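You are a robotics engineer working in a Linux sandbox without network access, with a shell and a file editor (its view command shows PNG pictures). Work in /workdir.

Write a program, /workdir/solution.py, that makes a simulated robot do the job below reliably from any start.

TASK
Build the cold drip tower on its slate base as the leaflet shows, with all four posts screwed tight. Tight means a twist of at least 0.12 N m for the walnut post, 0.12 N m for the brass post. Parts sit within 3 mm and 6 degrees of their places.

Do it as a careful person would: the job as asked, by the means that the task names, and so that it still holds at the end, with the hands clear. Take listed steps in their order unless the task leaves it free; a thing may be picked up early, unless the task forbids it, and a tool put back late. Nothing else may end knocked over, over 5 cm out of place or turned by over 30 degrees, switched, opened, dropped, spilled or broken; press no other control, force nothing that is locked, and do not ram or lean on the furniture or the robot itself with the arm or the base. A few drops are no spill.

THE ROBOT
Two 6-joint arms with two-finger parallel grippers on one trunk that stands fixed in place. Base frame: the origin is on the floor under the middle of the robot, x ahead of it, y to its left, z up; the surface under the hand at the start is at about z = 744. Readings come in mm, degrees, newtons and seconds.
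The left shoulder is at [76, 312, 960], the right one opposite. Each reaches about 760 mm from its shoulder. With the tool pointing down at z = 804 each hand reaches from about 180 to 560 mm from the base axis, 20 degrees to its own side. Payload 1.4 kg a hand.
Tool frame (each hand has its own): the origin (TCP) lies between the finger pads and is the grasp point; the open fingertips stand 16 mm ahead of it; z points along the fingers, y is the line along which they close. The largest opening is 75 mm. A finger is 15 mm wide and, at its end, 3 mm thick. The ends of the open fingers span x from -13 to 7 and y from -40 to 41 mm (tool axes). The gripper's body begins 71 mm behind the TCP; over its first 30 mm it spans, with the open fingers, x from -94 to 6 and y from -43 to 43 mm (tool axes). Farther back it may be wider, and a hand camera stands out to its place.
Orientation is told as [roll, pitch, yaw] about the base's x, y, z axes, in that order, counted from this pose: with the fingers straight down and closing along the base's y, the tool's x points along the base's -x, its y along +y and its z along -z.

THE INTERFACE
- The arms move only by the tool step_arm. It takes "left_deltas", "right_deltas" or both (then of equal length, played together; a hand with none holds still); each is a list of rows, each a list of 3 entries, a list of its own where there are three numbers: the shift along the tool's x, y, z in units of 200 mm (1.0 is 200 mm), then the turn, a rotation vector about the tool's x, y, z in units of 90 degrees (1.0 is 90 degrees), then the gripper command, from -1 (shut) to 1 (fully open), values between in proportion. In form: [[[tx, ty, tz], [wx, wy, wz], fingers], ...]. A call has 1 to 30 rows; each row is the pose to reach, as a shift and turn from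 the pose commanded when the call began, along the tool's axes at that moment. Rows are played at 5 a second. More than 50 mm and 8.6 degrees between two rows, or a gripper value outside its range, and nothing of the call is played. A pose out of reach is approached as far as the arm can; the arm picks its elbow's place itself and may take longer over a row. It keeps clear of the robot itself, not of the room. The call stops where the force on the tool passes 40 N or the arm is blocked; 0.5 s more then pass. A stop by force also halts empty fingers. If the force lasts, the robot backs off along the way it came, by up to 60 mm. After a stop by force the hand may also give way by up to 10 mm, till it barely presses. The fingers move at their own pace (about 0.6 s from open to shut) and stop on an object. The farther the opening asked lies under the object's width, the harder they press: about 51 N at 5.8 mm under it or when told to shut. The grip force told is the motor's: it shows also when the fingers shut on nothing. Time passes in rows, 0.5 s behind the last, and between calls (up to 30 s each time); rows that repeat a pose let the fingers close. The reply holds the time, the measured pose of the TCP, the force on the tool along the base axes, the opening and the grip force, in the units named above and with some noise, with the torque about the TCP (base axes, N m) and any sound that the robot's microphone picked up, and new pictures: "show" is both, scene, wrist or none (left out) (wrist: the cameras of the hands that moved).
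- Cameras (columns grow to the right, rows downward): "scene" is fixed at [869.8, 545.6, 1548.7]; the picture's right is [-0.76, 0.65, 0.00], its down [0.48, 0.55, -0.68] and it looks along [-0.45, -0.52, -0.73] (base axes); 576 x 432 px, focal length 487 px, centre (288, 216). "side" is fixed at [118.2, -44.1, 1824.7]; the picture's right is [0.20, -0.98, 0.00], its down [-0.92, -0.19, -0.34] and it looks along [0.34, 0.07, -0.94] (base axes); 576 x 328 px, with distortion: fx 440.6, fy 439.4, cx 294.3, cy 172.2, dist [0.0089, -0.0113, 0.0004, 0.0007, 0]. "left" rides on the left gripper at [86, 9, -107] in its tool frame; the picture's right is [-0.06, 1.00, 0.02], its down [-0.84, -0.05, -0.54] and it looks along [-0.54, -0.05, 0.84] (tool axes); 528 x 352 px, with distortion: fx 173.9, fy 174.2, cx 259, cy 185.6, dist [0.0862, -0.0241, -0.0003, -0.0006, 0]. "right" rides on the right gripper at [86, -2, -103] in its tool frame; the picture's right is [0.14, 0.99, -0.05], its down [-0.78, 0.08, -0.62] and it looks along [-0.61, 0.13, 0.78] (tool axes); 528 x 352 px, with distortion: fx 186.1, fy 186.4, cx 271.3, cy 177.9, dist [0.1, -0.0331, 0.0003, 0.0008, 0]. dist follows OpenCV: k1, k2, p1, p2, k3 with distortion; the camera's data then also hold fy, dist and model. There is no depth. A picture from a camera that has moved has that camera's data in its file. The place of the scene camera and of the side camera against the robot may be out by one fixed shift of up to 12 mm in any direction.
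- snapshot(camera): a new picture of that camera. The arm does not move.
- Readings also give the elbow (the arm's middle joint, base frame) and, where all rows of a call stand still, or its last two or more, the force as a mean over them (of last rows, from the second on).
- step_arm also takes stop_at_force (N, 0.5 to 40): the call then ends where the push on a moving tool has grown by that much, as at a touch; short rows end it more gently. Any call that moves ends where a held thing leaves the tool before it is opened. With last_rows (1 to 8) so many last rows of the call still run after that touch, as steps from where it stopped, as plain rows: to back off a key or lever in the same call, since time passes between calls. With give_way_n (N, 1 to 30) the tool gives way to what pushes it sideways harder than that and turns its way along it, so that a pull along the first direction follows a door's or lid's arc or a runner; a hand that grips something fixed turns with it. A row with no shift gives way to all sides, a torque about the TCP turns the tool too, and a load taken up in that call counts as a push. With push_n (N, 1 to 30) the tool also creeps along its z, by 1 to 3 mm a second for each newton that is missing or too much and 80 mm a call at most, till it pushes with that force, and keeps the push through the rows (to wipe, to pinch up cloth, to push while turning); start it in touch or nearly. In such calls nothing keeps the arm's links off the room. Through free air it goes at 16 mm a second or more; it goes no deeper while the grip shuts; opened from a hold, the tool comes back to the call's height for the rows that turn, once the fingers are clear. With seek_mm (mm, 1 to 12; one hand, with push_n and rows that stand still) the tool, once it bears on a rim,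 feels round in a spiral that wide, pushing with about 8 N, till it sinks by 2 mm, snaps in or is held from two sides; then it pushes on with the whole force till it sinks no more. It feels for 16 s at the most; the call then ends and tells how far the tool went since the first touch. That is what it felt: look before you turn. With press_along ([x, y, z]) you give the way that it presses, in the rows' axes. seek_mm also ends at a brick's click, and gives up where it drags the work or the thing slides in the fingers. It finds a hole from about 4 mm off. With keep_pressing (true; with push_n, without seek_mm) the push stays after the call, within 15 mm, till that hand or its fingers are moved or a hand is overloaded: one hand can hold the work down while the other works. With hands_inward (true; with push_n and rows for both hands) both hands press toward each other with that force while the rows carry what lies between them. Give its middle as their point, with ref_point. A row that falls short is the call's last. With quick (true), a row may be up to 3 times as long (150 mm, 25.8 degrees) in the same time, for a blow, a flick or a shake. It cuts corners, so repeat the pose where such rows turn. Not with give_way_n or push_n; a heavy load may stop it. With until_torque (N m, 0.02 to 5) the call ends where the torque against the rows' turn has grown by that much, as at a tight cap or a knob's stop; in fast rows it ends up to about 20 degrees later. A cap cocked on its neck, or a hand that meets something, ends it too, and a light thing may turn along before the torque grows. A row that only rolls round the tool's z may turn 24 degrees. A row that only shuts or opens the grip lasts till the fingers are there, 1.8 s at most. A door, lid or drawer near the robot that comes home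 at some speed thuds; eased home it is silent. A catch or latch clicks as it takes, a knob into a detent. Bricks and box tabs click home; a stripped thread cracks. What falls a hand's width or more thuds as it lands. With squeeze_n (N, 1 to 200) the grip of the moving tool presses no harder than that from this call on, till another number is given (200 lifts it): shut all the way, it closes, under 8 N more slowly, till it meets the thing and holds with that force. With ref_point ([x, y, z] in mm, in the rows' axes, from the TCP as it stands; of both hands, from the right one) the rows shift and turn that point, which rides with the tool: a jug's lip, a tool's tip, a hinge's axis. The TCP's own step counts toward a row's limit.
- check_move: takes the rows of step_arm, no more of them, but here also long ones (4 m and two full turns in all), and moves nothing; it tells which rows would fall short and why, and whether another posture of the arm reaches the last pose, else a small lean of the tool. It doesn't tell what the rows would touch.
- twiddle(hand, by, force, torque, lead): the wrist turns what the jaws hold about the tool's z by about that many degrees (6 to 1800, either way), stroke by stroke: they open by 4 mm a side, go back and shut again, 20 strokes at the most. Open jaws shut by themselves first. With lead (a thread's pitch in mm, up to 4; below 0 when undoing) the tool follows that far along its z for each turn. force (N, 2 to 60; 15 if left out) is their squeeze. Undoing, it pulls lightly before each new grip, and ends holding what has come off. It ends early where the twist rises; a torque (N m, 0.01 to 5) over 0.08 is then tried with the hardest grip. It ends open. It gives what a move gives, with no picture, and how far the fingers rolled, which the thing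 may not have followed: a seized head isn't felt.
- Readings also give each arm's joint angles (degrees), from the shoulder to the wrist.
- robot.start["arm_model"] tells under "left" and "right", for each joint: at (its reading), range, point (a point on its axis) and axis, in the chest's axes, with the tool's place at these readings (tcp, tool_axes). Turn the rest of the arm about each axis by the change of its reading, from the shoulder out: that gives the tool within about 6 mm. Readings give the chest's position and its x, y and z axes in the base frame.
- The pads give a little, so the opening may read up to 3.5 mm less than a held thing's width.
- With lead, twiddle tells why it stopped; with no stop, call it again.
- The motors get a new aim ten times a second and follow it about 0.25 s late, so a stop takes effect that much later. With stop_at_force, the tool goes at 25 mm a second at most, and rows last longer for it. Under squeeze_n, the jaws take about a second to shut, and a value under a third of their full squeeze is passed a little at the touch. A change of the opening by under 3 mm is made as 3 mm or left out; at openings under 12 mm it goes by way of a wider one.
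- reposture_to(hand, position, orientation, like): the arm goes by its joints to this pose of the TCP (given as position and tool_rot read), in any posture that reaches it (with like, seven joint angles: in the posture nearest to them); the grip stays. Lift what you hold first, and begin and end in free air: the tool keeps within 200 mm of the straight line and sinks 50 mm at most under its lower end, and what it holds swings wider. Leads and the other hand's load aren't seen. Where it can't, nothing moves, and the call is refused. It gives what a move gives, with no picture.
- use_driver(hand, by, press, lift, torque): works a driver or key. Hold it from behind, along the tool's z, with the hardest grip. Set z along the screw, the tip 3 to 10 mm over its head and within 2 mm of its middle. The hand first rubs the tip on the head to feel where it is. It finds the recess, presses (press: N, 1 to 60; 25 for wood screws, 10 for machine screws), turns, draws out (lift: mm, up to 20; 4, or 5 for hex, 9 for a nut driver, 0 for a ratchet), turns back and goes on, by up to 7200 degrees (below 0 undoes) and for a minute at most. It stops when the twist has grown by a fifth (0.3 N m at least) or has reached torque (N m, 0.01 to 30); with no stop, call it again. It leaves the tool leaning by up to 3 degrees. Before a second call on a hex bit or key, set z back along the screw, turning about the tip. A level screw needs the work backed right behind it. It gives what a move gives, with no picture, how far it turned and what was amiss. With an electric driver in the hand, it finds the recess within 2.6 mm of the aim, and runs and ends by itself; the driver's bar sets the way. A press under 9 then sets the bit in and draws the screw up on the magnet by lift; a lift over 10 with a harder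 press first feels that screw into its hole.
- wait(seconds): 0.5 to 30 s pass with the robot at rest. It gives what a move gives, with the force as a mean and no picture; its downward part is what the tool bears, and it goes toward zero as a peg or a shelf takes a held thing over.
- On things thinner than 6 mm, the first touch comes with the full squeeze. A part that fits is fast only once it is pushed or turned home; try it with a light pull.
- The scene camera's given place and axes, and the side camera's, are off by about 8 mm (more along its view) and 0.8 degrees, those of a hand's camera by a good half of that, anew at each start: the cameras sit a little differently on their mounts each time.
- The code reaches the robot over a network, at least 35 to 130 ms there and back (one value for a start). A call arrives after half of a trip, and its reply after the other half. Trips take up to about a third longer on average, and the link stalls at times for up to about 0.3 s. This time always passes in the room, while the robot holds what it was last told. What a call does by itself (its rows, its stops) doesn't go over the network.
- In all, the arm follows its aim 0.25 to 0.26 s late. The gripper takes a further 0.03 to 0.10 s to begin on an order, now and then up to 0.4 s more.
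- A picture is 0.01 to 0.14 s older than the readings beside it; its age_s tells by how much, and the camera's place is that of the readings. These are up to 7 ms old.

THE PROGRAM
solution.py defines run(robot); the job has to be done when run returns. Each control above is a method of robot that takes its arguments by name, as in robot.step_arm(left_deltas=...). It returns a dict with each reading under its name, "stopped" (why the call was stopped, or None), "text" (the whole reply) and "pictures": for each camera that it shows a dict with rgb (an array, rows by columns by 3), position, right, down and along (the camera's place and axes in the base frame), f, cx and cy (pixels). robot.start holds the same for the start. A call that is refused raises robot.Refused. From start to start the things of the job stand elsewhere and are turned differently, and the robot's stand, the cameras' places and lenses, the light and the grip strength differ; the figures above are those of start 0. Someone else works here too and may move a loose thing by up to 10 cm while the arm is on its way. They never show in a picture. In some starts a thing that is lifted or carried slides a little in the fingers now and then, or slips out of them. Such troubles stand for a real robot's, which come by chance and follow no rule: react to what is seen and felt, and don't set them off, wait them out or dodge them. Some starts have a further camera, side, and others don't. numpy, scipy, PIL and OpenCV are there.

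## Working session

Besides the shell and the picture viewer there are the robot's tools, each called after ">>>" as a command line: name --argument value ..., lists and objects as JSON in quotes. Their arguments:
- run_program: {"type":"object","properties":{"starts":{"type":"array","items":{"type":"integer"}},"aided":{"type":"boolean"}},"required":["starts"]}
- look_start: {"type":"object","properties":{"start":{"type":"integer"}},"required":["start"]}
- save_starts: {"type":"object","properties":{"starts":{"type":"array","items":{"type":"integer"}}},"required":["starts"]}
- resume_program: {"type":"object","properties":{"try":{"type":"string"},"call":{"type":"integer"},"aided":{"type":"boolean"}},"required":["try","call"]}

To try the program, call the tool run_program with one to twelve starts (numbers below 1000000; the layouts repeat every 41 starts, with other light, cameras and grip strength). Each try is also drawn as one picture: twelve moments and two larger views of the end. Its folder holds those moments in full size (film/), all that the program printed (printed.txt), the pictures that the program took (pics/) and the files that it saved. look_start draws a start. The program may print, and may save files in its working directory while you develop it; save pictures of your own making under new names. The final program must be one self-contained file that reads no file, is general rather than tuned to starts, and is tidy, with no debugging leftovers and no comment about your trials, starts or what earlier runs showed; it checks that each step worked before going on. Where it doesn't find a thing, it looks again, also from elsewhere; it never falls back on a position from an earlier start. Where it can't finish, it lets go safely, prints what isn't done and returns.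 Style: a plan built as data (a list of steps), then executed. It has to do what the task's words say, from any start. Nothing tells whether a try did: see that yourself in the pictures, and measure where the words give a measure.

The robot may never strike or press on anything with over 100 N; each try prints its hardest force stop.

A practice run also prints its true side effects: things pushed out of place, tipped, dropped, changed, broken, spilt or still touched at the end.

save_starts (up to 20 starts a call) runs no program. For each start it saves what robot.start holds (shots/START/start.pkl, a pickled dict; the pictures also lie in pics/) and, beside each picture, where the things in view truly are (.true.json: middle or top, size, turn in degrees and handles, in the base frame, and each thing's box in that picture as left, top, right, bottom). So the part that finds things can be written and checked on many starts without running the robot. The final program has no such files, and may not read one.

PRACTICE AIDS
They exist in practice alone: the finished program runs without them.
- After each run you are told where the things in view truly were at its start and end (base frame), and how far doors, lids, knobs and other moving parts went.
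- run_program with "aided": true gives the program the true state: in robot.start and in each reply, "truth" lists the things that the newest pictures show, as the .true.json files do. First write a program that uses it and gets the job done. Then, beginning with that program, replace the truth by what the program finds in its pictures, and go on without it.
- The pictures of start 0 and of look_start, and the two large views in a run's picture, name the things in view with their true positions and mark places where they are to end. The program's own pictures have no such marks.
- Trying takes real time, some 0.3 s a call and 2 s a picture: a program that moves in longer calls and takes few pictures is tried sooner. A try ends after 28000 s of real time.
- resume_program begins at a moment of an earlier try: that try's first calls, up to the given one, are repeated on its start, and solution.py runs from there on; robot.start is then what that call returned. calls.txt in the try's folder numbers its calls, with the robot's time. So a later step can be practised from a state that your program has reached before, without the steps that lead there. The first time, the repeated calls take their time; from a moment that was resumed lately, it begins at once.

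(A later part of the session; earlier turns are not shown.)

```bash
cd /workdir && cat src/c_vision.py
```

```text
# ---------------------------------------------------------------- pictures

ROBOT_SOLIDS = np.array([block((-160, -435, 0), (162, 435, 850)), block((-60, -60, 0), (60, 60, 1800))])


@dataclass
class Posture:
    """An arm's readings, and what turns them into true joint angles."""
    joints: np.ndarray
    opening: float
    terms: np.ndarray
    slack: np.ndarray


def error_terms(joints, command):
    """What each joint's error is made of: an offset, sag and play under its load, and backlash."""
    load = gravity_torques(joints)
    terms = [np.ones(6), load, np.tanh(load / 0.05), np.tanh((command - joints) / 0.4)]
    return np.hstack([np.diag(term) for term in terms])


def posture_of(hand, reply, command):
    joints = read_joints(hand, reply)
    return Posture(joints, reply[hand + "_gripper_width"], error_terms(joints, command), np.zeros(6))


TERM_SPREAD = np.array([[0.6, 0.9, 1.0, 3.0, 2.0, 2.5], [0.01, 0.07, 0.13, 0.45, 0.6, 0.5],
                        [0.01, 0.1, 0.1, 0.2, 0.2, 0.1], [0.2, 0.05, 0.05, 0.1, 0.15, 0.2]]).ravel()
MOUNT_SPREAD = np.array([2.7, 2.7, 5.3, 0.3, 0.3, 0.3])
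STAND_SPREAD = np.array([10.0, 3.5, 4.5, 0.25, 0.4, 0.1])
STAND_PITCH = -0.75
SLACK_SPREAD = np.array([0.1, 0.1, 0.1, 0.15, 0.15, 0.15])


class View:
    """A picture from a hand camera, with the postures of both arms at that time."""

    def __init__(self, hand, picture, postures):
        self.hand, self.postures, self.posture = hand, postures, postures[hand]
        self.rgb = np.asarray(picture["rgb"], np.uint8)
        self.smooth = cv2.GaussianBlur(self.rgb.astype(np.float32), (0, 0), 0.6)
        self.size = np.array(self.rgb.shape[1::-1])
        self.focus = np.array([picture["f"], picture.get("fy", picture["f"])])
        self.centre = np.array([picture["cx"], picture["cy"]]) - 0.5
        self.lens = np.array(picture.get("dist", np.zeros(5)), float)
        r2 = np.linspace(0, 3, 100) ** 2
        rising = 1 + 3 * self.lens[0] * r2 + 5 * self.lens[1] * r2 ** 2 > 0.5
        self.field = r2[np.cumprod(rising) > 0][-1]
        self.pose = np.eye(4)
        self.free = np.ones(self.rgb.shape[:2], np.uint8)

    @property
    def eye(self):
        return self.pose[:3, 3]

    def project(self, points):
        """Pixels of the points, and whether they fall inside the picture."""
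        local = (points - self.eye) @ self.pose[:3, :3]
        depth = np.maximum(local[..., 2], 1e-3)
        x, y = local[..., 0] / depth, local[..., 1] / depth
        r2 = x * x + y * y
        ahead = r2 < self.field
        r2 = np.minimum(r2, self.field)
        k1, k2, p1, p2 = self.lens[:4]
        gain = 1 + r2 * (k1 + k2 * r2) + 2 * (p1 * y + p2 * x) * ahead
        pixels = np.stack([x * gain + p2 * r2, y * gain + p1 * r2], axis=-1) * self.focus + self.centre
        return pixels, ahead & np.all((pixels > 2) & (pixels < self.size - 3), axis=-1)

    def rays(self, pixels):
        """Directions of the pixels in the camera's frame."""
        flat = ((pixels - self.centre) / self.focus).reshape(-1, 1, 2)
        flat = cv2.undistortPointsIter(flat, np.eye(3), self.lens, None, None, (3, 30, 1e-7))
        return unit(np.c_[flat[:, 0], np.ones(len(flat))])

    def lookup(self, image, pixels):
        index = np.clip(np.rint(pixels), 0, self.size - 1).astype(int)
        return image[index[..., 1], index[..., 0]]

    def sees(self, points):
        pixels, inside = self.project(points)
        return pixels, inside & (self.lookup(self.free, pixels) > 0)

    def colours(self, pixels):
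        spots = pixels.reshape(len(pixels), -1, 2).astype(np.float32)
        found = cv2.remap(self.smooth, spots, None, cv2.INTER_CUBIC, borderMode=cv2.BORDER_REPLICATE)
        return found.reshape(pixels.shape[:-1] + (3,))

    def mask_gripper(self, tool, margin):
        self.free[:] = 1
        for corners in gripper_hulls(self.posture.opening):
            pixels = np.clip(self.project(placed(tool, corners))[0], -3000, 3000)
            cv2.fillConvexPoly(self.free, cv2.convexHull(np.rint(pixels).astype(np.int32)), 0)
        self.free = cv2.erode(self.free, np.ones((2 * margin + 1,) * 2, np.uint8))

    def trace(self, samples):
        """Edge samples in the picture: pixels, outward normals, length per mm, and trust."""
        points = samples[..., 0, :]
        pixels = self.project(points)[0]
        along, first, second = ((self.project(points + 0.1 * samples[..., k, :])[0] - pixels) * 10
                                for k in (1, 2, 3))
        normals = unit(along)[..., ::-1] * (1, -1)
        first, second = np.sum(first * normals, axis=-1), np.sum(second * normals, axis=-1)
        normals *= np.where(first + second > 0, -1, 1)[..., None]
        border = first * second > 0
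        narrow = np.minimum(np.abs(first), np.abs(second))
        broad = np.maximum(np.abs(first), np.abs(second))
        trust = np.where(border, np.clip(broad / 4, 0.2, 1), 0.6 * np.clip(narrow - 3, 0, 1))
        return pixels, normals, norm(along), trust, border


class Sighting:
    """The edges that a view shows near the expected outline of one thing."""

    PEAKS = 4
    NOISE = 0.55

    def __init__(self, view, samples, spacing, origin, links, covariance, least_reach):
        pixels, normals, stretch, trust, border = view.trace(samples)
        keep = trust > 0.1
        self.pixels, self.normals, self.points = pixels[keep], normals[keep], samples[keep, 0]
        self.border = border[keep]
        self.trust = (trust * np.minimum(stretch * spacing / 2.5, 1))[keep]
        gradient = np.stack([np.sum((view.project(self.points + 0.1 * axis)[0] - self.pixels) * self.normals, axis=1)
                             for axis in np.eye(3)], axis=1) * 10
        arms = self.points - origin
        self.slopes = np.c_[gradient, np.cross(arms, gradient) * RAD, np.sum(arms * gradient, axis=1) / 100,
                            self.normals, self.border]
        self.view, self.links = view, links
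        own = self.slopes[:, :7]
        doubt = np.sqrt(np.sum(own @ (links @ covariance @ links.T) * own, axis=1))
        self.doubt = max(np.percentile(doubt, 80) if keep.any() else 0, least_reach)
        self.moved = np.zeros(len(own))
        self.looseness = 0.2 + 0.3 * min(self.doubt, 3)
        self.support = 0.0

    def search(self):
        """Find the strongest edges across the outline and slide the outline onto them."""
        reach = min(np.ceil(2.5 * self.doubt + 2), 14)
        steps = np.arange(-reach - 1, reach + 1.1, 0.5)
        sideways = self.normals[:, ::-1] * (1, -1)
        grid = (self.pixels[:, None, None] + self.normals[:, None, None] * steps[:, None, None]
                + sideways[:, None, None] * np.array([-1.2, 0, 1.2])[:, None])
        strip = self.view.colours(grid)
        line = strip.mean(axis=2)
        rise = norm(line[:, 2:] - line[:, :-2])
        slant = norm(strip[:, 1:-1, 2] - strip[:, 1:-1, 0]) / 2.4
        before, here, after = rise[:, :-2], rise[:, 1:-1], rise[:, 2:]
        strength = here ** 2 / (here ** 2 + 16) / (1 + (2.2 * slant[:, 1:-1] / (here + 1)) ** 4)
        strength *= here / (cv2.dilate(rise, np.ones((1, 13), np.uint8))[:, 1:-1] + 1e-6)
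        strength *= (here > before) & (here >= after)
        place = steps[2:-2] + 0.25 * (after - before) / np.maximum(2 * here - before - after, 1e-6)
        best = np.argsort(-strength, axis=1)[:, :self.PEAKS]
        self.strengths = np.take_along_axis(strength, best, axis=1)
        self.offsets = np.clip(np.take_along_axis(place, best, axis=1), -20, 20)
        if self.doubt > 0.7:
            span = np.arange(-reach + 2, reach - 1.9)
            slides = np.array(list(product(span, span)))
            fit = self._matches(slides @ self.normals.T, 1.0).max(axis=-1) @ self.trust / self.trust.sum()
            self.moved = self.normals @ slides[np.argmax(fit - 0.015 * norm(slides) ** 2 / self.doubt ** 2)]

    def _matches(self, moved, width):
        return self.strengths * np.exp(-0.5 * ((self.offsets - moved[..., None]) / width) ** 2)

    def equations(self, width):
        """Normal equations for the state, with this picture's own small shift and blur taken out."""
        matches = self._matches(self.moved, width)
        total = matches.sum(axis=1) + 1e-9
        aims = np.sum(matches * self.offsets, axis=1) / total
        weighted = self.slopes.T * (self.trust * total / (total + 0.15) / self.NOISE ** 2)
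        matrix, vector = weighted @ self.slopes, weighted @ aims
        own = matrix[7:, 7:] + np.diag(np.array([self.looseness, self.looseness, 0.15]) ** -2)
        self.own = np.linalg.solve(own, np.c_[matrix[7:, :7], vector[7:]])
        reduced = np.c_[matrix[:7, :7], vector[:7]] - matrix[:7, 7:] @ self.own
        return reduced[:, :7], reduced[:, 7]

    def follow(self, step):
        change = self.links @ step
        own = self.own[:, 7] - self.own[:, :7] @ change
        self.moved = self.slopes @ np.r_[change, own]
        self.looseness = np.sqrt(0.12 ** 2 + 0.35 * own[:2] @ own[:2])
        matches = self._matches(self.slopes[:, :7] @ change, 0.9).max(axis=1)
        weights = self.trust * np.where(self.border, 1, 0.3)
        self.support = np.minimum(1.5 * matches, 1) @ weights / weights.sum()


# ------------------------------------------------------------- world model

@dataclass(eq=False)
class Thing:
    """A part; its pose is in the frame of the hand that holds it, or of the thing it is built on."""
    shape: Shape
    pose: np.ndarray
    slot: slice
    holder: str = None
    parent: "Thing" = None


class World:
    """One joint estimate of the arms' errors, the cameras' mounts, the parts' scale and poses."""

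    ARM = len(TERM_SPREAD)
    SCALE = 0

    def __init__(self, start):
        self.scale = 1.0
        self.base = self.top = self.clutter = None
        self.things, self.phantoms = [], []
        self.greys = {}
        self.covariance = np.array([[2.5 ** 2]])
        self.errors, self.stands, self.mounts = {}, {}, {}
        self.error_slots, self.stand_slots, self.mount_slots = {}, {}, {}
        for hand in SIDE:
            picture = start["pictures"][hand]
            camera = shift(picture["position"])
            axes = np.transpose([picture["right"], picture["down"], picture["along"]])
            camera[:3, :3] = Rotation.from_matrix(axes).as_matrix()
            self.mounts[hand] = inverse(read_pose(hand, start)) @ camera
            self.errors[hand] = np.zeros(self.ARM)
            self.stands[hand] = STANDS[hand] @ turn(EY, STAND_PITCH)
            self.error_slots[hand] = self._new_slot(TERM_SPREAD)
            self.stand_slots[hand] = self._new_slot(STAND_SPREAD)
            self.mount_slots[hand] = self._new_slot(MOUNT_SPREAD, attitude_of(self.mounts[hand]))

    @property
    def table(self):
        return self.base.pose[2, 3]

    def _new_slot(self, spread, axes=np.eye(4)):
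        slot = slice(len(self.covariance), len(self.covariance) + len(spread))
        self.covariance = np.pad(self.covariance, (0, len(spread)))
        self.loosen(slot, spread, axes)
        return slot

    def loosen(self, slot, spread, axes=np.eye(4)):
        """Add doubt to a slot; for a pose, along and about the axes of a frame set off from its origin."""
        turning = np.eye(len(spread))
        if len(spread) == 6:
            turning = twist_transfer(axes[:3, 3], np.zeros(3)) @ np.kron(np.eye(2), axes[:3, :3])
        self.covariance[slot, slot] += turning @ np.diag(np.square(spread)) @ turning.T

    def add(self, shape, pose, spread):
        self.things.append(Thing(shape, pose, self._new_slot(spread)))
        return self.things[-1]

    def reset(self, thing, pose, spread, axes=np.eye(4), holder=None, parent=None):
        thing.pose, thing.holder, thing.parent = pose, holder, parent
        self.covariance[thing.slot] = 0
        self.covariance[:, thing.slot] = 0
        self.loosen(thing.slot, spread, axes)

    def true_joints(self, hand, posture):
        return posture.joints + posture.terms @ self.errors[hand] + posture.slack

    def frames(self, hand, posture):
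        return link_frames(self.stands[hand], self.true_joints(hand, posture))

    def tool(self, hand, posture):
        return self.frames(hand, posture)[6]

    def carrier(self, thing, postures=None):
        """The frame in which a thing's pose is kept."""
        if thing.holder:
            return self.tool(thing.holder, postures[thing.holder])
        return self.pose_of(thing.parent, postures) if thing.parent else np.eye(4)

    def pose_of(self, thing, postures=None):
        return self.carrier(thing, postures) @ thing.pose

    def solids(self, shape, pose):
        return shape.solids * (1, 1, 1, self.scale) @ inverse(pose)

    def aim(self, view, margin=2):
        """Set the view's camera pose and gripper mask from the present estimate."""
        tool = self.tool(view.hand, view.posture)
        view.pose = tool @ self.mounts[view.hand]
        view.mask_gripper(tool, margin)

    def outline(self, shape, poses, eye, stride):
        """Edge samples of a shape at each pose, in the base frame."""
        eyes = np.einsum("nij,ni->nj", poses[:, :3, :3], eye - poses[:, :3, 3]) / self.scale
        samples, seen = shape.outline(eyes, stride)
        samples = rotated(poses[:, None], samples) * self.scale
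        samples[:, :, 0] += poses[:, None, :3, 3]
        return samples, seen

    def behind_other_arm(self, view, points):
        hand = OTHER[view.hand]
        posture = view.postures[hand]
        balls = arm_balls(self.frames(hand, posture), hand_balls(posture.opening, self.mounts[hand]))
        centres, spots = balls[:, :3] - view.eye, points - view.eye
        along = unit(spots) @ centres.T
        crossed = norm(centres) ** 2 - along ** 2 < (balls[:, 3] + 3) ** 2
        return np.any(crossed & (along > 0) & (along < norm(spots)[..., None] + 3), axis=-1)


class Adjustment:
    """Least-squares update of the world model from a set of views."""

    def __init__(self, world, views):
        self.world, self.views = world, views
        self.postures = list({id(p): p for view in views for hand, p in view.postures.items()
                              if hand == view.hand or any(t.holder == hand for t in world.things)}.values())
        self.known = len(world.covariance)
        self.covariance = np.pad(world.covariance, (0, 6 * len(self.postures)))
        self.covariance[self.known:, self.known:] = np.diag(np.tile(SLACK_SPREAD ** 2, len(self.postures)))
        self.prior = self.information = np.linalg.inv(self.covariance)
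        self.gone = np.concatenate([np.zeros(self.known)] + [p.slack for p in self.postures])

    def _slack_slot(self, posture):
        first = self.known + 6 * [id(p) for p in self.postures].index(id(posture))
        return slice(first, first + 6)

    def tool_links(self, hand, posture):
        """How the tool twists about the base's origin as the state changes."""
        frames = self.world.frames(hand, posture)
        slope = twist_transfer(frames[6, :3, 3], np.zeros(3)) @ jacobian(frames)
        links = self.rider_links(np.eye(4), self.world.stands[hand], self.world.stand_slots[hand])
        links[:, self.world.error_slots[hand]] = slope @ posture.terms
        links[:, self._slack_slot(posture)] = slope
        return links

    def rider_links(self, tool, pose, slot):
        """The same for something whose pose is kept in the tool's frame."""
        links = np.zeros((6, len(self.gone)))
        links[:, slot] = twist_transfer((tool @ pose)[:3, 3], np.zeros(3)) @ np.kron(np.eye(2), tool[:3, :3])
        return links

    def thing_links(self, thing, postures):
        links = self.rider_links(self.world.carrier(thing, postures), thing.pose, thing.slot)
        if thing.holder:
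            return links + self.tool_links(thing.holder, postures[thing.holder])
        return links + self.thing_links(thing.parent, postures) if thing.parent else links

    def mount_links(self, view):
        world = self.world
        return self.rider_links(world.tool(view.hand, view.posture), world.mounts[view.hand],
                                world.mount_slots[view.hand])

    def solve(self, terms):
        """The step of the state that best meets the (links, matrix, vector) terms."""
        matrix, vector = self.prior.copy(), -self.prior @ self.gone
        for links, own_matrix, own_vector in terms:
            used = np.flatnonzero(links.any(axis=0))
            links = links[:, used]
            matrix[np.ix_(used, used)] += links.T @ own_matrix @ links
            vector[used] += links.T @ own_vector
        self.information = matrix
        return np.linalg.solve(matrix, vector)

    def apply(self, step):
        world = self.world
        self.gone += step
        world.scale *= 1 + step[world.SCALE] / 100
        for hand in SIDE:
            world.errors[hand] = world.errors[hand] + step[world.error_slots[hand]]
            world.stands[hand] = twisted(world.stands[hand], step[world.stand_slots[hand]])
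            world.mounts[hand] = twisted(world.mounts[hand], step[world.mount_slots[hand]])
        for thing in world.things:
            thing.pose = twisted(thing.pose, step[thing.slot])
        for posture in self.postures:
            posture.slack = posture.slack + step[self._slack_slot(posture)]
        self.covariance = np.linalg.inv(self.information)
        known = self.covariance[:self.known, :self.known]
        world.covariance = (known + known.T) / 2
        for view in self.views:
            world.aim(view)

    def _sighting(self, view, samples, spacing, origin, links, scaled, least_reach):
        links = np.r_[twist_transfer(np.zeros(3), origin) @ links, np.zeros((1, len(self.gone)))]
        links[6, self.world.SCALE] = scaled
        sighting = Sighting(view, samples, spacing, origin, links, self.covariance, least_reach)
        if sighting.trust.sum() < 3:
            return None
        sighting.search()
        return sighting

    def _finger_sightings(self, view, least_reach):
        tool = self.world.tool(view.hand, view.posture)
        samples = rotated(tool, finger_edges(view.posture.opening))
        samples[:, 0] += tool[:3, 3]
        samples = samples[view.project(samples[:, 0])[1]]
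        yield None, self._sighting(view, samples, EDGE_STEP, tool[:3, 3], -self.mount_links(view), 0, least_reach)

    def _thing_sightings(self, view, things, least_reach):
        world = self.world
        camera_links = self.tool_links(view.hand, view.posture) + self.mount_links(view)
        poses = {thing: world.pose_of(thing, view.postures) for thing in world.things}
        middles = {t: placed(poses[t], EZ * t.shape.height / 2) - view.eye for t in world.things}
        sizes = {t: np.arcsin(min(1, 1.1 * np.hypot(t.shape.radius, t.shape.height / 2) / norm(middles[t])))
                 for t in world.things}
        for thing in things:
            pose, distance = poses[thing], norm(middles[thing])
            if distance > 3.4 * view.focus[0] + 100 or middles[thing] @ view.pose[:3, 2] < 0:
                continue
            stride = max(1, int(2.0 * distance / view.focus[0] / EDGE_STEP))
            samples, seen = world.outline(thing.shape, pose[None], view.eye, stride)
            samples = samples[seen & view.sees(samples[:, :, 0])[1]]
            if len(samples) < 4:
                continue
            blockers = [world.solids(t.shape, poses[t]) for t in world.things
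                        if t is not thing and not t.shape.clear
                        and unit(middles[t]) @ unit(middles[thing]) > np.cos(sizes[t] + sizes[thing])]
            samples = samples[~hidden(np.concatenate(blockers + [ROBOT_SOLIDS]), samples[:, 0], view.eye, 0.8)
                              & ~world.behind_other_arm(view, samples[:, 0])]
            links = self.thing_links(thing, view.postures) - camera_links
            yield thing, self._sighting(view, samples, EDGE_STEP * stride, pose[:3, 3], links, 1, least_reach)

    def fit_edges(self, things, fingers=False, rounds=2):
        """Fit the outlines of the things; returns the sightings of each."""
        found = []
        for view in self.views:
            self.world.aim(view)
        for count in range(rounds):
            least_reach = 0.3 if count else 0.6
            found = [pair for view in self.views for pair in self._thing_sightings(view, things, least_reach)]
            if fingers:
                found += [pair for view in self.views for pair in self._finger_sightings(view, least_reach)]
            found = [(thing, sighting) for thing, sighting in found if sighting]
            for width in (1.0, 0.7, 0.6) if count else (1.8, 1.4, 1.1, 0.9, 0.7):
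                step = self.solve((s.links, *s.equations(width)) for _, s in found)
                for _, sighting in found:
                    sighting.follow(step)
            self.apply(step)
        return {thing: [s for t, s in found if t is thing] for thing in things + [None]}

    def fit_features(self, matches):
        """Make matched picture features agree with the cameras' poses."""
        for width in (0.08, 0.05, 0.03, 0.015, 0.008, 0.005, 0.003, 0.003):
            links = {view: twist_transfer(np.zeros(3), view.eye)
                     @ (self.tool_links(view.hand, view.posture) + self.mount_links(view)) for view in self.views}
            terms = []
            for first, second, a, b in matches:
                a, b, line = rotated(first.pose, a), rotated(second.pose, b), first.eye - second.eye
                normal = np.cross(a, b)
                turn_a, turn_b = np.cross(a, np.cross(b, line)), np.cross(b, np.cross(line, a))
                size = np.hypot(norm(turn_a), norm(turn_b))
                miss = normal @ line / size
                normal -= np.outer(normal @ unit(line), unit(line))
                slopes = np.c_[normal, turn_a * RAD, -normal, turn_b * RAD] / size[:, None]
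                weighted = slopes.T / (1 + (miss / width) ** 2) ** 2 / max(width, 0.012) ** 2
                terms.append((np.r_[links[first], links[second]], weighted @ slopes, -weighted @ miss))
            self.apply(self.solve(terms))


def match_features(world, views):
    """Pairs of views with the rays of the features that both show."""
    detector = cv2.SIFT_create(900, contrastThreshold=0.012, enable_precise_upscale=True)
    features = {}
    for view in views:
        world.aim(view, margin=8)
        keys, codes = detector.detectAndCompute(cv2.cvtColor(view.rgb, cv2.COLOR_RGB2GRAY), view.free)
        if len(keys) > 10:
            rays = view.rays(np.array([key.pt for key in keys]))
            spots = placed(view.pose, rays * 2000)
            keep = view.project(spots)[1] & ~world.behind_other_arm(view, spots)
            if keep.sum() > 10:
                features[view] = rays[keep], np.sqrt(codes / codes.sum(axis=1, keepdims=True))[keep]
    matches = []
    for first, second in combinations(features, 2):
        likeness = features[first][1] @ features[second][1].T
        partner = likeness.argmax(axis=1)
        gaps = 1 + np.partition(-likeness, 1, axis=1)[:, :2]
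        good = (gaps[:, 0] < 0.6 * gaps[:, 1]) & (likeness.argmax(axis=0)[partner] == np.arange(len(partner)))
        if good.sum() >= 10 and norm(first.eye - second.eye) > 30:
            matches.append((first, second, features[first][0][good], features[second][0][partner[good]]))
    return matches


def fit_mount(world, views):
    """Locate a camera on its hand by the fingers, which stand still while the background blurs."""
    view = copy(views[0])
    view.smooth = np.mean([other.smooth for other in views], axis=0)
    view.pose = world.mounts[view.hand]
    samples = finger_edges(view.posture.opening)
    across = 1.5 * view.trace(samples)[1]
    span = np.arange(-10, 11)
    shifts = rotated(view.pose, list(product(span, span, 2 * span)))
    pixels, inside = view.project(samples[:, 0] - shifts[:, None])
    rise = np.log((view.colours(pixels + across).sum(axis=-1) + 60) / (view.colours(pixels - across).sum(axis=-1) + 60))
    adjustment = Adjustment(world, [view])
    step = np.zeros(len(adjustment.gone))
    step[world.mount_slots[view.hand]][:3] = shifts[np.argmax(np.sum(rise * inside, axis=1))]
    adjustment.apply(step)
    return adjustment.fit_edges([], fingers=True, rounds=4)[None][0].support
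```

```bash
cd /workdir && cat src/d_finding.py src/e_motion.py
```

```text
# ----------------------------------------------------------------- finding

CELL = 4.0
AREA_LOW, AREA_HIGH = np.array([120.0, -680.0]), np.array([760.0, 680.0])
AREA = np.stack(np.meshgrid(*map(np.arange, AREA_LOW, AREA_HIGH, (CELL, CELL)), indexing="ij"), axis=-1)
DIRECTIONS = 12
LEAST_SCORE, SURE_SCORE = 0.2, 0.38
FOUND_SPREAD = (2, 2, 2, 3, 3, 2)


def at_height(spots, z):
    return np.concatenate([spots, np.full(spots.shape[:-1] + (1,), z)], axis=-1)


def on_map(raster, points):
    index = np.clip(np.rint((points[..., :2] - AREA_LOW) / CELL), 0, np.array(raster.shape) - 1).astype(int)
    return raster[index[..., 0], index[..., 1]]


def tint(rgb):
    level = np.log(np.maximum(rgb, 0) + 8)
    return np.stack([level.mean(axis=-1), level[..., 0] - level[..., 1], level[..., 1] - level[..., 2]], axis=-1)


def table_grey(views, height):
    """The tint of the bare table in one camera's views."""
    spots = at_height(AREA[30:-20:3, 50:-40:3], height)
    tints = []
    for view in views:
        pixels, seen = view.sees(spots)
        tints.append(tint(view.lookup(view.smooth, pixels[seen])))
    tints = np.concatenate(tints)
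    warmth = tints[:, 1] + tints[:, 2]
    cool = tints[warmth < np.percentile(warmth, 15) + 0.12]
    return np.r_[np.percentile(cool[:, 0], 60), np.median(cool[:, 1:], axis=0)]


def triangulate(matches):
    points = []
    for first, second, a, b in matches:
        a, b, line = rotated(first.pose, a), rotated(second.pose, b), second.eye - first.eye
        normal = np.cross(a, b)
        depth = np.sum(np.cross(line, b) * normal, axis=1) / norm(normal) ** 2
        good = (norm(normal) > 0.25) & (np.abs(unit(normal) @ line) < 2) & (depth > 150)
        points.append((first.eye + a * depth[:, None])[good])
    return np.concatenate(points)


def edge_maps(view):
    """Edge strength for each direction, once sharp and once spread out."""
    image = cv2.GaussianBlur(view.smooth, (0, 0), 0.6)
    dx, dy = cv2.Sobel(image, -1, 1, 0) / 8, cv2.Sobel(image, -1, 0, 1) / 8
    xx, xy, yy = (dx * dx).sum(axis=2), (dx * dy).sum(axis=2), (dy * dy).sum(axis=2)
    size, angle = np.sqrt(xx + yy), np.arctan2(2 * xy, xx - yy) / 2
    strength = size ** 2 / (size ** 2 + 8) * np.sqrt(size / (cv2.dilate(size, np.ones((7, 7), np.uint8)) + 1e-6))
    maps = np.zeros((2, DIRECTIONS) + size.shape, np.uint8)
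    for k in range(DIRECTIONS):
        maps[0, k] = 255 * strength * cv2.pow(np.cos(angle - np.float32(k * np.pi / DIRECTIONS)), 10)
        maps[1, k] = cv2.dilate(maps[0, k], cv2.getStructuringElement(cv2.MORPH_ELLIPSE, (5, 5)))
    return maps


class Finder:
    """Searches a set of views for parts, by their colours and outlines."""

    SAMPLES = 48

    def __init__(self, world, views):
        self.world, self.views = world, views
        self.maps = {view: edge_maps(view) for view in views}
        self.tints = {view: (tint(view.smooth) - world.greys[view.hand]).astype(np.float32) for view in views}
        self.layers, self.rasters, self.outlines = {}, {}, {}
        self.random = np.random.default_rng(0)
        for view in views:
            world.aim(view)

    @staticmethod
    def nearness(view, points):
        return 1 / (1 + (norm(points - view.eye) / (view.focus[0] + 200)) ** 6)

    def raster(self, colour, height):
        """For each cell of the table's area, how well the views agree on this colour at this height."""
        level = round(height / CELL)
        if level not in self.layers:
            spots = at_height(AREA, level * CELL).reshape(-1, 3)
            self.layers[level] = []
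            for view in self.views:
                weights = self.nearness(view, spots)
                cells = np.flatnonzero(weights > 0.08)
                pixels, seen = view.sees(spots[cells])
                self.layers[level].append((cells[seen].astype(np.int32), weights[cells[seen]].astype(np.float32),
                                           view.lookup(self.tints[view], pixels[seen])))
        if (colour, level) not in self.rasters:
            spread, *shades = np.array(COLOURS[colour], np.float32)
            votes, total = np.zeros((2, AREA.size // 2))
            for cells, weights, tints in self.layers[level]:
                misses = [np.square((tints - shade) / spread).sum(axis=1) for shade in shades]
                votes[cells] += weights * np.exp(-0.2 * np.min(misses, axis=0))
                total[cells] += weights
            self.rasters[colour, level] = (votes / (total + 0.1)).reshape(AREA.shape[:2])
        return self.rasters[colour, level]

    def colour_scores(self, shape, poses):
        scores = np.ones(len(poses))
        for colour, spots in shape.paint:
            points = placed(poses, spots * self.world.scale)
            levels, found = np.rint(points[..., 2] / CELL), np.zeros(points.shape[:2])
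            for level in np.unique(levels):
                found[levels == level] = on_map(self.raster(colour, level * CELL), points[levels == level])
            scores *= found.mean(axis=1) ** (1 / len(shape.paint))
        return scores

    def _outline(self, shape, way):
        """An even choice of a shape's edge points and tangents, as seen from one direction."""
        if (shape, way) not in self.outlines:
            eye = unit(np.array(way, float)) * 320
            samples, seen = shape.outline(eye[None])
            point, tangent, first, second = np.moveaxis(samples[seen], 1, 0)
            across = np.cross(tangent, unit(eye - point))
            border = np.sum(across * first, axis=1) * np.sum(across * second, axis=1) > 0
            share = np.cumsum(norm(across) * np.where(border, 1, 0.4))
            chosen = np.searchsorted(share, (np.arange(self.SAMPLES) + 0.5) / self.SAMPLES * share[-1])
            self.outlines[shape, way] = np.r_[point[chosen], (point + 0.5 * tangent)[chosen]]
        return self.outlines[shape, way]

    def edge_scores(self, shape, poses, spread):
        votes, total = np.zeros((2, len(poses)))
        middles = placed(poses, EZ * shape.height / 2)
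        for view in self.views:
            weights = self.nearness(view, middles)
            near = np.flatnonzero((weights > 0.12) & view.project(middles)[1])
            if len(near) == 0:
                continue
            eyes = np.einsum("nij,ni->nj", poses[near, :3, :3], view.eye - poses[near, :3, 3])
            ways = np.rint(unit(eyes) * 7).astype(int)
            _, first, index = np.unique(ways @ (400, 20, 1), return_index=True, return_inverse=True)
            outlines = np.array([self._outline(shape, tuple(way)) for way in ways[first].tolist()])
            pixels, seen = view.sees(placed(poses[near], outlines[index] * self.world.scale))
            seen, along = seen[:, :self.SAMPLES], pixels[:, self.SAMPLES:] - pixels[:, :self.SAMPLES]
            direction = np.rint((heading(along) + 90) * DIRECTIONS / 180).astype(int) % DIRECTIONS
            column, row = np.moveaxis(np.rint(pixels[:, :self.SAMPLES] * seen[..., None]).astype(int), -1, 0)
            votes[near] += weights[near] * np.mean(self.maps[view][spread, direction, row, column] * seen, axis=1)
            total[near] += weights[near] * seen.mean(axis=1)
        return votes / 255 / (total + 0.15)

    def _climb(self, shape, poses, freedom):
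        """Improve each pose by ever smaller random twists about the part's middle."""
        middle = shift(EZ * shape.height * self.world.scale / 2)
        rests, count = poses[:, 2, :3], len(poses)
        for size, spread in ((1, 1), (1, 1), (0.6, 1), (0.6, 0), (0.4, 0), (0.3, 0), (0.2, 0), (0.12, 0)):
            twists = self.random.normal(size=(count, 40, 6)) * freedom * size
            twists[:, 0] = 0
            tried = twisted((poses @ middle)[:, None], twists) @ inverse(middle)
            scores = self.edge_scores(shape, tried.reshape(-1, 4, 4), spread).reshape(count, -1)
            scores -= 0.05 * norm(tried[..., 2, :3] - rests[:, None])
            poses = tried[np.arange(count), scores.argmax(axis=1)]
        return poses, scores.max(axis=1)

    def _apart(self, shape, poses, others):
        """Which poses keep the part out of the other things."""
        scale = self.world.scale
        spots = np.concatenate([spots for _, spots in shape.paint] + [[EZ * shape.height / 2]])
        points, apart = placed(poses, spots * scale), np.ones(len(poses), bool)
        for thing in others:
            local = placed(inverse(self.world.pose_of(thing)), points) / scale
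            extent = np.abs(thing.shape.edges[:, 0, :2]).max(axis=0)
            inside = (np.all(np.abs(local[..., :2]) < extent, axis=-1) & (norm(local[..., :2]) < thing.shape.radius)
                      & (local[..., 2] > -12) & (local[..., 2] < (thing.shape.height + 6 if thing.shape.round else 16)))
            apart &= inside.mean(axis=1) < 0.25
        return apart

    def search(self, shape, attitude, levels, others, where=None):
        """The best (score, pose) pairs of a shape resting in this attitude on one of the levels."""
        lying = 45 < lean(attitude) < 135
        turns = turn(EZ, np.arange(0, 360, 20) if lying else [0] if shape.round else np.arange(0, 180, 6))
        coarse = 1 if shape.round and shape.radius < 20 else 2
        spots = AREA[::coarse, ::coarse].reshape(-1, 2)
        if self.world.top is not None:
            spots = spots[on_map(self.world.top, spots) > -CELL]
        if where is not None:
            spots = spots[norm(spots - where[:2]) < 170]
        poses, scores = np.zeros((0, 4, 4)), np.zeros(0)
        for level, turning in product(levels, turns):
            tried = shift(at_height(spots, level)) @ turning @ attitude
            found = self.colour_scores(shape, tried)
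            poses, scores = np.r_[poses, tried[found > 0.2]], np.r_[scores, found[found > 0.2]]
        order = np.argsort(-scores)
        order = order[self._apart(shape, poses[order], others)][:15000 if len(turns) == 1 else 4000]
        if len(order) == 0:
            return []
        order = order[scores[order] > 0.5 * scores[order[0]]]
        poses = poses[order]
        scores = self.edge_scores(shape, poses, 1) * np.sqrt(scores[order])
        marks = placed(poses, np.array([(0, 0, 0), (0, 0, min(shape.height, 30))])).reshape(-1, 6)
        peaks = []
        while len(peaks) < 10 and scores.max() > 0:
            peaks.append(scores.argmax())
            scores[norm(marks - marks[peaks[-1]]) < 11] = 0
        tilt = min(6, 250 / shape.radius) * (lying or 20 < shape.radius < 100)
        freedom = (2.5, 2.5, 1.5, tilt, tilt, 6 * lying if shape.round else 2)
        poses, scores = self._climb(shape, poses[peaks], np.array(freedom))
        scores *= np.sqrt(self.colour_scores(shape, poses)) * self._apart(shape, poses, others)
        return [(scores[k], poses[k]) for k in np.argsort(-scores)]

    def find(self, shape, least_score, where=None):
        """The pose of the likeliest part of this shape that the world does not hold yet."""
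        world = self.world
        others = [t for t in world.things if not t.holder and (t.shape is BOARD) == (shape is BOARD)]
        others += [t for t in world.phantoms if t.shape is shape]
        levels = [world.table] + [world.table + BOARD.height * world.scale] * (shape is not BOARD)
        found = self.search(shape, np.eye(4), levels, others, where)
        if shape.height > 2.2 * shape.radius and not (found and found[0][0] > SURE_SCORE):
            found += self.search(shape, lying_attitude(shape, world.scale), levels, others, where)
        score, pose = max(found, key=lambda pair: pair[0], default=(0, None))
        return pose if score > least_score else None

    def table_top(self):
        """Raster of the distance to the edge of the table that the base stands on."""
        bare = (self.raster("table", self.world.table) > 0.4).astype(np.uint8)
        bare = cv2.morphologyEx(bare, cv2.MORPH_OPEN, np.ones((5, 5), np.uint8))
        patch = max(cv2.findContours(bare, cv2.RETR_EXTERNAL, cv2.CHAIN_APPROX_SIMPLE)[0], key=cv2.contourArea)
        corners = [(placed(t.pose, t.shape.edges[:, 0] * self.world.scale)[:, :2] - AREA_LOW)[:, ::-1] / CELL
                   for t in self.world.things]
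        hull = cv2.convexHull(np.concatenate([patch[:, 0]] + corners).astype(np.int32))
        top = cv2.fillConvexPoly(np.zeros_like(bare), hull, 1)
        return CELL * (cv2.distanceTransform(top, cv2.DIST_L2, 3) - cv2.distanceTransform(1 - top, cv2.DIST_L2, 3))


def lying_attitude(shape, scale):
    return shift(EZ * 0.95 * shape.radius * scale) @ turn(EY, 90) @ shift(-EZ * shape.height * scale / 2)


def find_base(finder, rough_height):
    """Locate the base, and with it the table's height and the size of the parts."""
    world, found = finder.world, []
    for world.scale in (0.94, 1.0, 1.06):
        found += [(score, world.scale, pose)
                  for score, pose in finder.search(BASE, np.eye(4), rough_height + np.arange(-28, 5, 8), [])]
    score, world.scale, pose = max(found, key=lambda entry: entry[0], default=(0, 1.0, None))
    if score < SURE_SCORE:
        raise Failed("the slate base was not found")
    world.base = world.add(BASE, aligned(pose, EZ), (3, 3, 3, 0.05, 0.05, 2))
    Adjustment(world, finder.views).fit_edges([world.base], rounds=3)


def seat_on_supports(world, things):
    """Tell the model that the parts which seem to stand flat on the table or a board do so."""
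    adjustment, terms = Adjustment(world, []), []
    for thing in things:
        under = [t for t in world.things if t.shape is BOARD and t is not thing
                 and np.abs(placed(inverse(t.pose), thing.pose[:3, 3]))[:2].max() < BOARD.box[0] * world.scale]
        support, rise = (under[0], BOARD.height * world.scale) if under else (world.base, 0)
        miss = np.r_[support.pose[2, 3] + rise - thing.pose[2, 3], np.cross(thing.pose[:3, 2], EZ)[:2] / RAD]
        if abs(miss[0]) < 4 and lean(thing.pose) * RAD * thing.shape.radius < 2.5:
            links = np.zeros((3, len(adjustment.gone)))
            links[:, thing.slot] = np.eye(6)[2:5]
            links[0, support.slot.start + 2] = -1
            weights = np.diag(np.array([0.7, 0.1, 0.1]) ** -2)
            terms.append((links, weights, weights @ miss))
    adjustment.apply(adjustment.solve(terms))


def find_parts(finder, shapes):
    """Add those of the shapes to the world that the views show, the plainest first."""
    world, things, shapes = finder.world, [], sorted(shapes, key=lambda s: (s is SERVER, -s.radius * s.height))
    for least_score in (SURE_SCORE, LEAST_SCORE):
        for shape in list(shapes):
            pose = finder.find(shape, least_score)
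            if pose is not None:
                things.append(world.add(shape, pose, FOUND_SPREAD))
                shapes.remove(shape)
    Adjustment(world, finder.views).fit_edges(things)
    seat_on_supports(world, things)


def find_clutter(world, points):
    """Those feature points that crowd above the table and belong to no part, such as the leaflet's."""
    points = points[(points[:, 2] > world.table + 25) & (points[:, 0] > 200)]
    for thing in world.things:
        points = points[thing.shape.distance(placed(inverse(thing.pose), points) / world.scale) > 30]
    points = np.unique(np.rint(points / 8), axis=0) * 8
    return cKDTree(points[cKDTree(points).query_ball_point(points, 30, return_length=True) > 8])


def survey(world, views, shapes):
    """Calibrate arms and cameras on the first views, and find everything on the table."""
    for hand in SIDE:
        fit_mount(world, [view for view in views if view.hand == hand])
    matches = match_features(world, views)
    Adjustment(world, views).fit_features(matches)
    points = triangulate(matches)
    rough_height = np.percentile(points[(np.abs(points[:, :2] - (400, 0)) < (200, 420)).all(axis=1), 2], 20)
    for hand in SIDE:
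        world.greys[hand] = table_grey([view for view in views if view.hand == hand], rough_height - BOARD.height)
    finder = Finder(world, views)
    find_base(finder, rough_height)
    find_parts(finder, [BOARD, BOARD])
    world.top = finder.table_top()
    find_parts(finder, shapes + [HOLDER])
    world.clutter = find_clutter(world, points)
# ------------------------------------------------------------------ motion

DEAD_BAND = np.array([0.45, 1.3, 1.2, 1.0, 0.75, 0.85])
DRAG = np.array([0.4, 0.9, 0.85, 0.7, 0.7, 0.8])
DROOP = np.array([0, 0.2, 0.2, 0.2, 0, 0])
SHAKE = DEAD_BAND * (1, 1, -1, 1, 1, 1)
MOST_ROWS = 30


def tool_pose(place, azimuth, tilt):
    """The tool at a place, with its fingers tilted from straight down toward the azimuth."""
    return shift(place) @ turn(EZ, azimuth) @ turn(EY, 180 - np.asarray(tilt))


def line_between(start, end, count):
    return twisted(start, np.outer(np.arange(1, count + 1) / count, twist_between(start, end)))


def row_sizes(poses):
    """Each step between the poses, as a share of what one row may do."""
    steps = inverse(poses[:-1]) @ poses[1:]
    return np.maximum(norm(steps[:, :3, 3]) / 50, Rotation.from_matrix(steps[:, :3, :3]).magnitude() / RAD / 8.6)


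class Arms:
    """Moves the soft, sticky arms to true poses, and takes their cameras' pictures."""

    def __init__(self, robot, world):
        self.robot, self.world = robot, world
        self.commands = {hand: read_joints(hand, robot.start) for hand in SIDE}
        self.openings = dict.fromkeys(SIDE, FULL_OPENING)
        self.droops = dict.fromkeys(SIDE, DROOP)
        self.postures = {hand: posture_of(hand, robot.start, self.commands[hand]) for hand in SIDE}
        self.reply, self.views = robot.start, {}

    def joints(self, hand):
        return self.world.true_joints(hand, self.postures[hand])

    def tool(self, hand):
        return self.world.tool(hand, self.postures[hand])

    def readings_for(self, hand, joints):
        """What the joints read when they truly stand at these angles."""
        errors, slack = self.world.errors[hand], self.postures[hand].slack
        readings = joints - self.postures[hand].terms @ errors
        return np.array([true - error_terms(near, near) @ errors - slack for true, near in zip(joints, readings)])

    def play(self, hand, commands, **options):
        """Send joint commands as rows; returns why they were stopped, if they were."""
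        fingers = float(np.clip(2 * self.openings[hand] / FULL_OPENING - 1, -1, 1))
        way = np.array([self.commands[hand], *commands])
        counts = (row_sizes(forward(STANDS[hand], way)) / 0.95).astype(int)
        commands = np.concatenate([np.linspace(a, b, count + 2)[1:] for a, b, count in zip(way, way[1:], counts)])
        for first in range(0, len(commands), MOST_ROWS):
            part = commands[first:first + MOST_ROWS]
            moves = inverse(forward(STANDS[hand], self.commands[hand])) @ forward(STANDS[hand], part)
            twists = [twist_between(np.eye(4), move) for move in moves]
            rows = [[(twist[:3] / 200).tolist(), (twist[3:] / 90).tolist(), fingers] for twist in twists]
            self.reply = self.robot.step_arm(**{hand + "_deltas": rows}, **options)
            stopped = self.reply["stopped"] or ("out of reach" if "out of reach" in self.reply["text"] else None)
            self.commands[hand] = read_joints(hand, self.reply) if stopped else part[-1]
            for side, old in list(self.postures.items()):
                self.postures[side] = new = posture_of(side, self.reply, self.commands[side])
                new.slack = old.slack * np.exp(-(norm(new.joints - old.joints) / 25) ** 2)
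            if stopped:
                return stopped
        return None

    def move(self, hand, commands, **options):
        stopped = self.play(hand, commands, **options)
        if stopped:
            raise Failed(f"the {hand} arm was stopped: {stopped}")

    def _leading(self, hand, joints):
        """Commands that run ahead of a way through true joint angles by the joints' friction."""
        readings = self.readings_for(hand, joints)
        anchor, pull, commands = self.postures[hand].joints, np.zeros(6), []
        for reading in readings:
            moving = np.abs(reading - anchor) > 0.05
            pull, anchor = np.where(moving, np.sign(reading - anchor), pull), np.where(moving, reading, anchor)
            commands.append(reading + pull * DRAG - self.droops[hand])
        return commands

    def travel(self, hand, corners, pace=0.62):
        """Go through true joint angles, easing in and out."""
        corners = [self.joints(hand), *corners]
        way = np.concatenate([np.linspace(a, b, 40) for a, b in zip(corners, corners[1:])])
        gone = np.r_[0, np.cumsum(row_sizes(forward(STANDS[hand], way)) + 1e-6)]
        count = int(gone[-1] / pace) + 3
        speeds = np.minimum(np.minimum(np.arange(count), np.arange(count)[::-1]) + 1, 3)
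        marks = np.cumsum(speeds) / speeds.sum() * gone[-1]
        commands = self._leading(hand, np.transpose([np.interp(marks, gone, column) for column in way.T]))
        self.move(hand, commands + commands[-1:])

    def follow(self, hand, poses, **options):
        commands = self._leading(hand, backward(self.world.stands[hand], poses))
        return self.play(hand, commands + commands[-1:], **options)

    def glide(self, hand, pose, step=8.0):
        """Go straight to a true pose."""
        twist = twist_between(self.tool(hand), pose)
        count = int(max(norm(twist[:3]) / step, norm(twist[3:]) / min(step, 7))) + 1
        if self.follow(hand, line_between(self.tool(hand), pose, count)):
            raise Failed(f"the {hand} arm was stopped: {self.reply['stopped']}")

    def settle(self, hand, pose, size=1.6):
        """Come to rest on a nearby pose by a fading shake, which frees the joints from their friction."""
        goal = self.readings_for(hand, backward(self.world.stands[hand], pose[None]))[0]
        sizes = np.r_[np.linspace(size, 0.4, 12) * np.resize((1, 1, -1, -1), 12), 0]
        self.move(hand, goal - self.droops[hand] + np.outer(sizes, SHAKE))
        return self.postures[hand].joints - goal

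    def grip(self, hand, opening, **options):
        self.openings[hand] = opening
        self.move(hand, [self.postures[hand].joints - self.droops[hand]] * (6 if opening == 0 else 3), **options)
        return self.postures[hand].opening

    def look(self, hand):
        picture = self.robot.snapshot(camera=hand)["pictures"][hand]
        self.views[hand] = view = View(hand, picture, dict(self.postures))
        self.world.aim(view)
        return view
```

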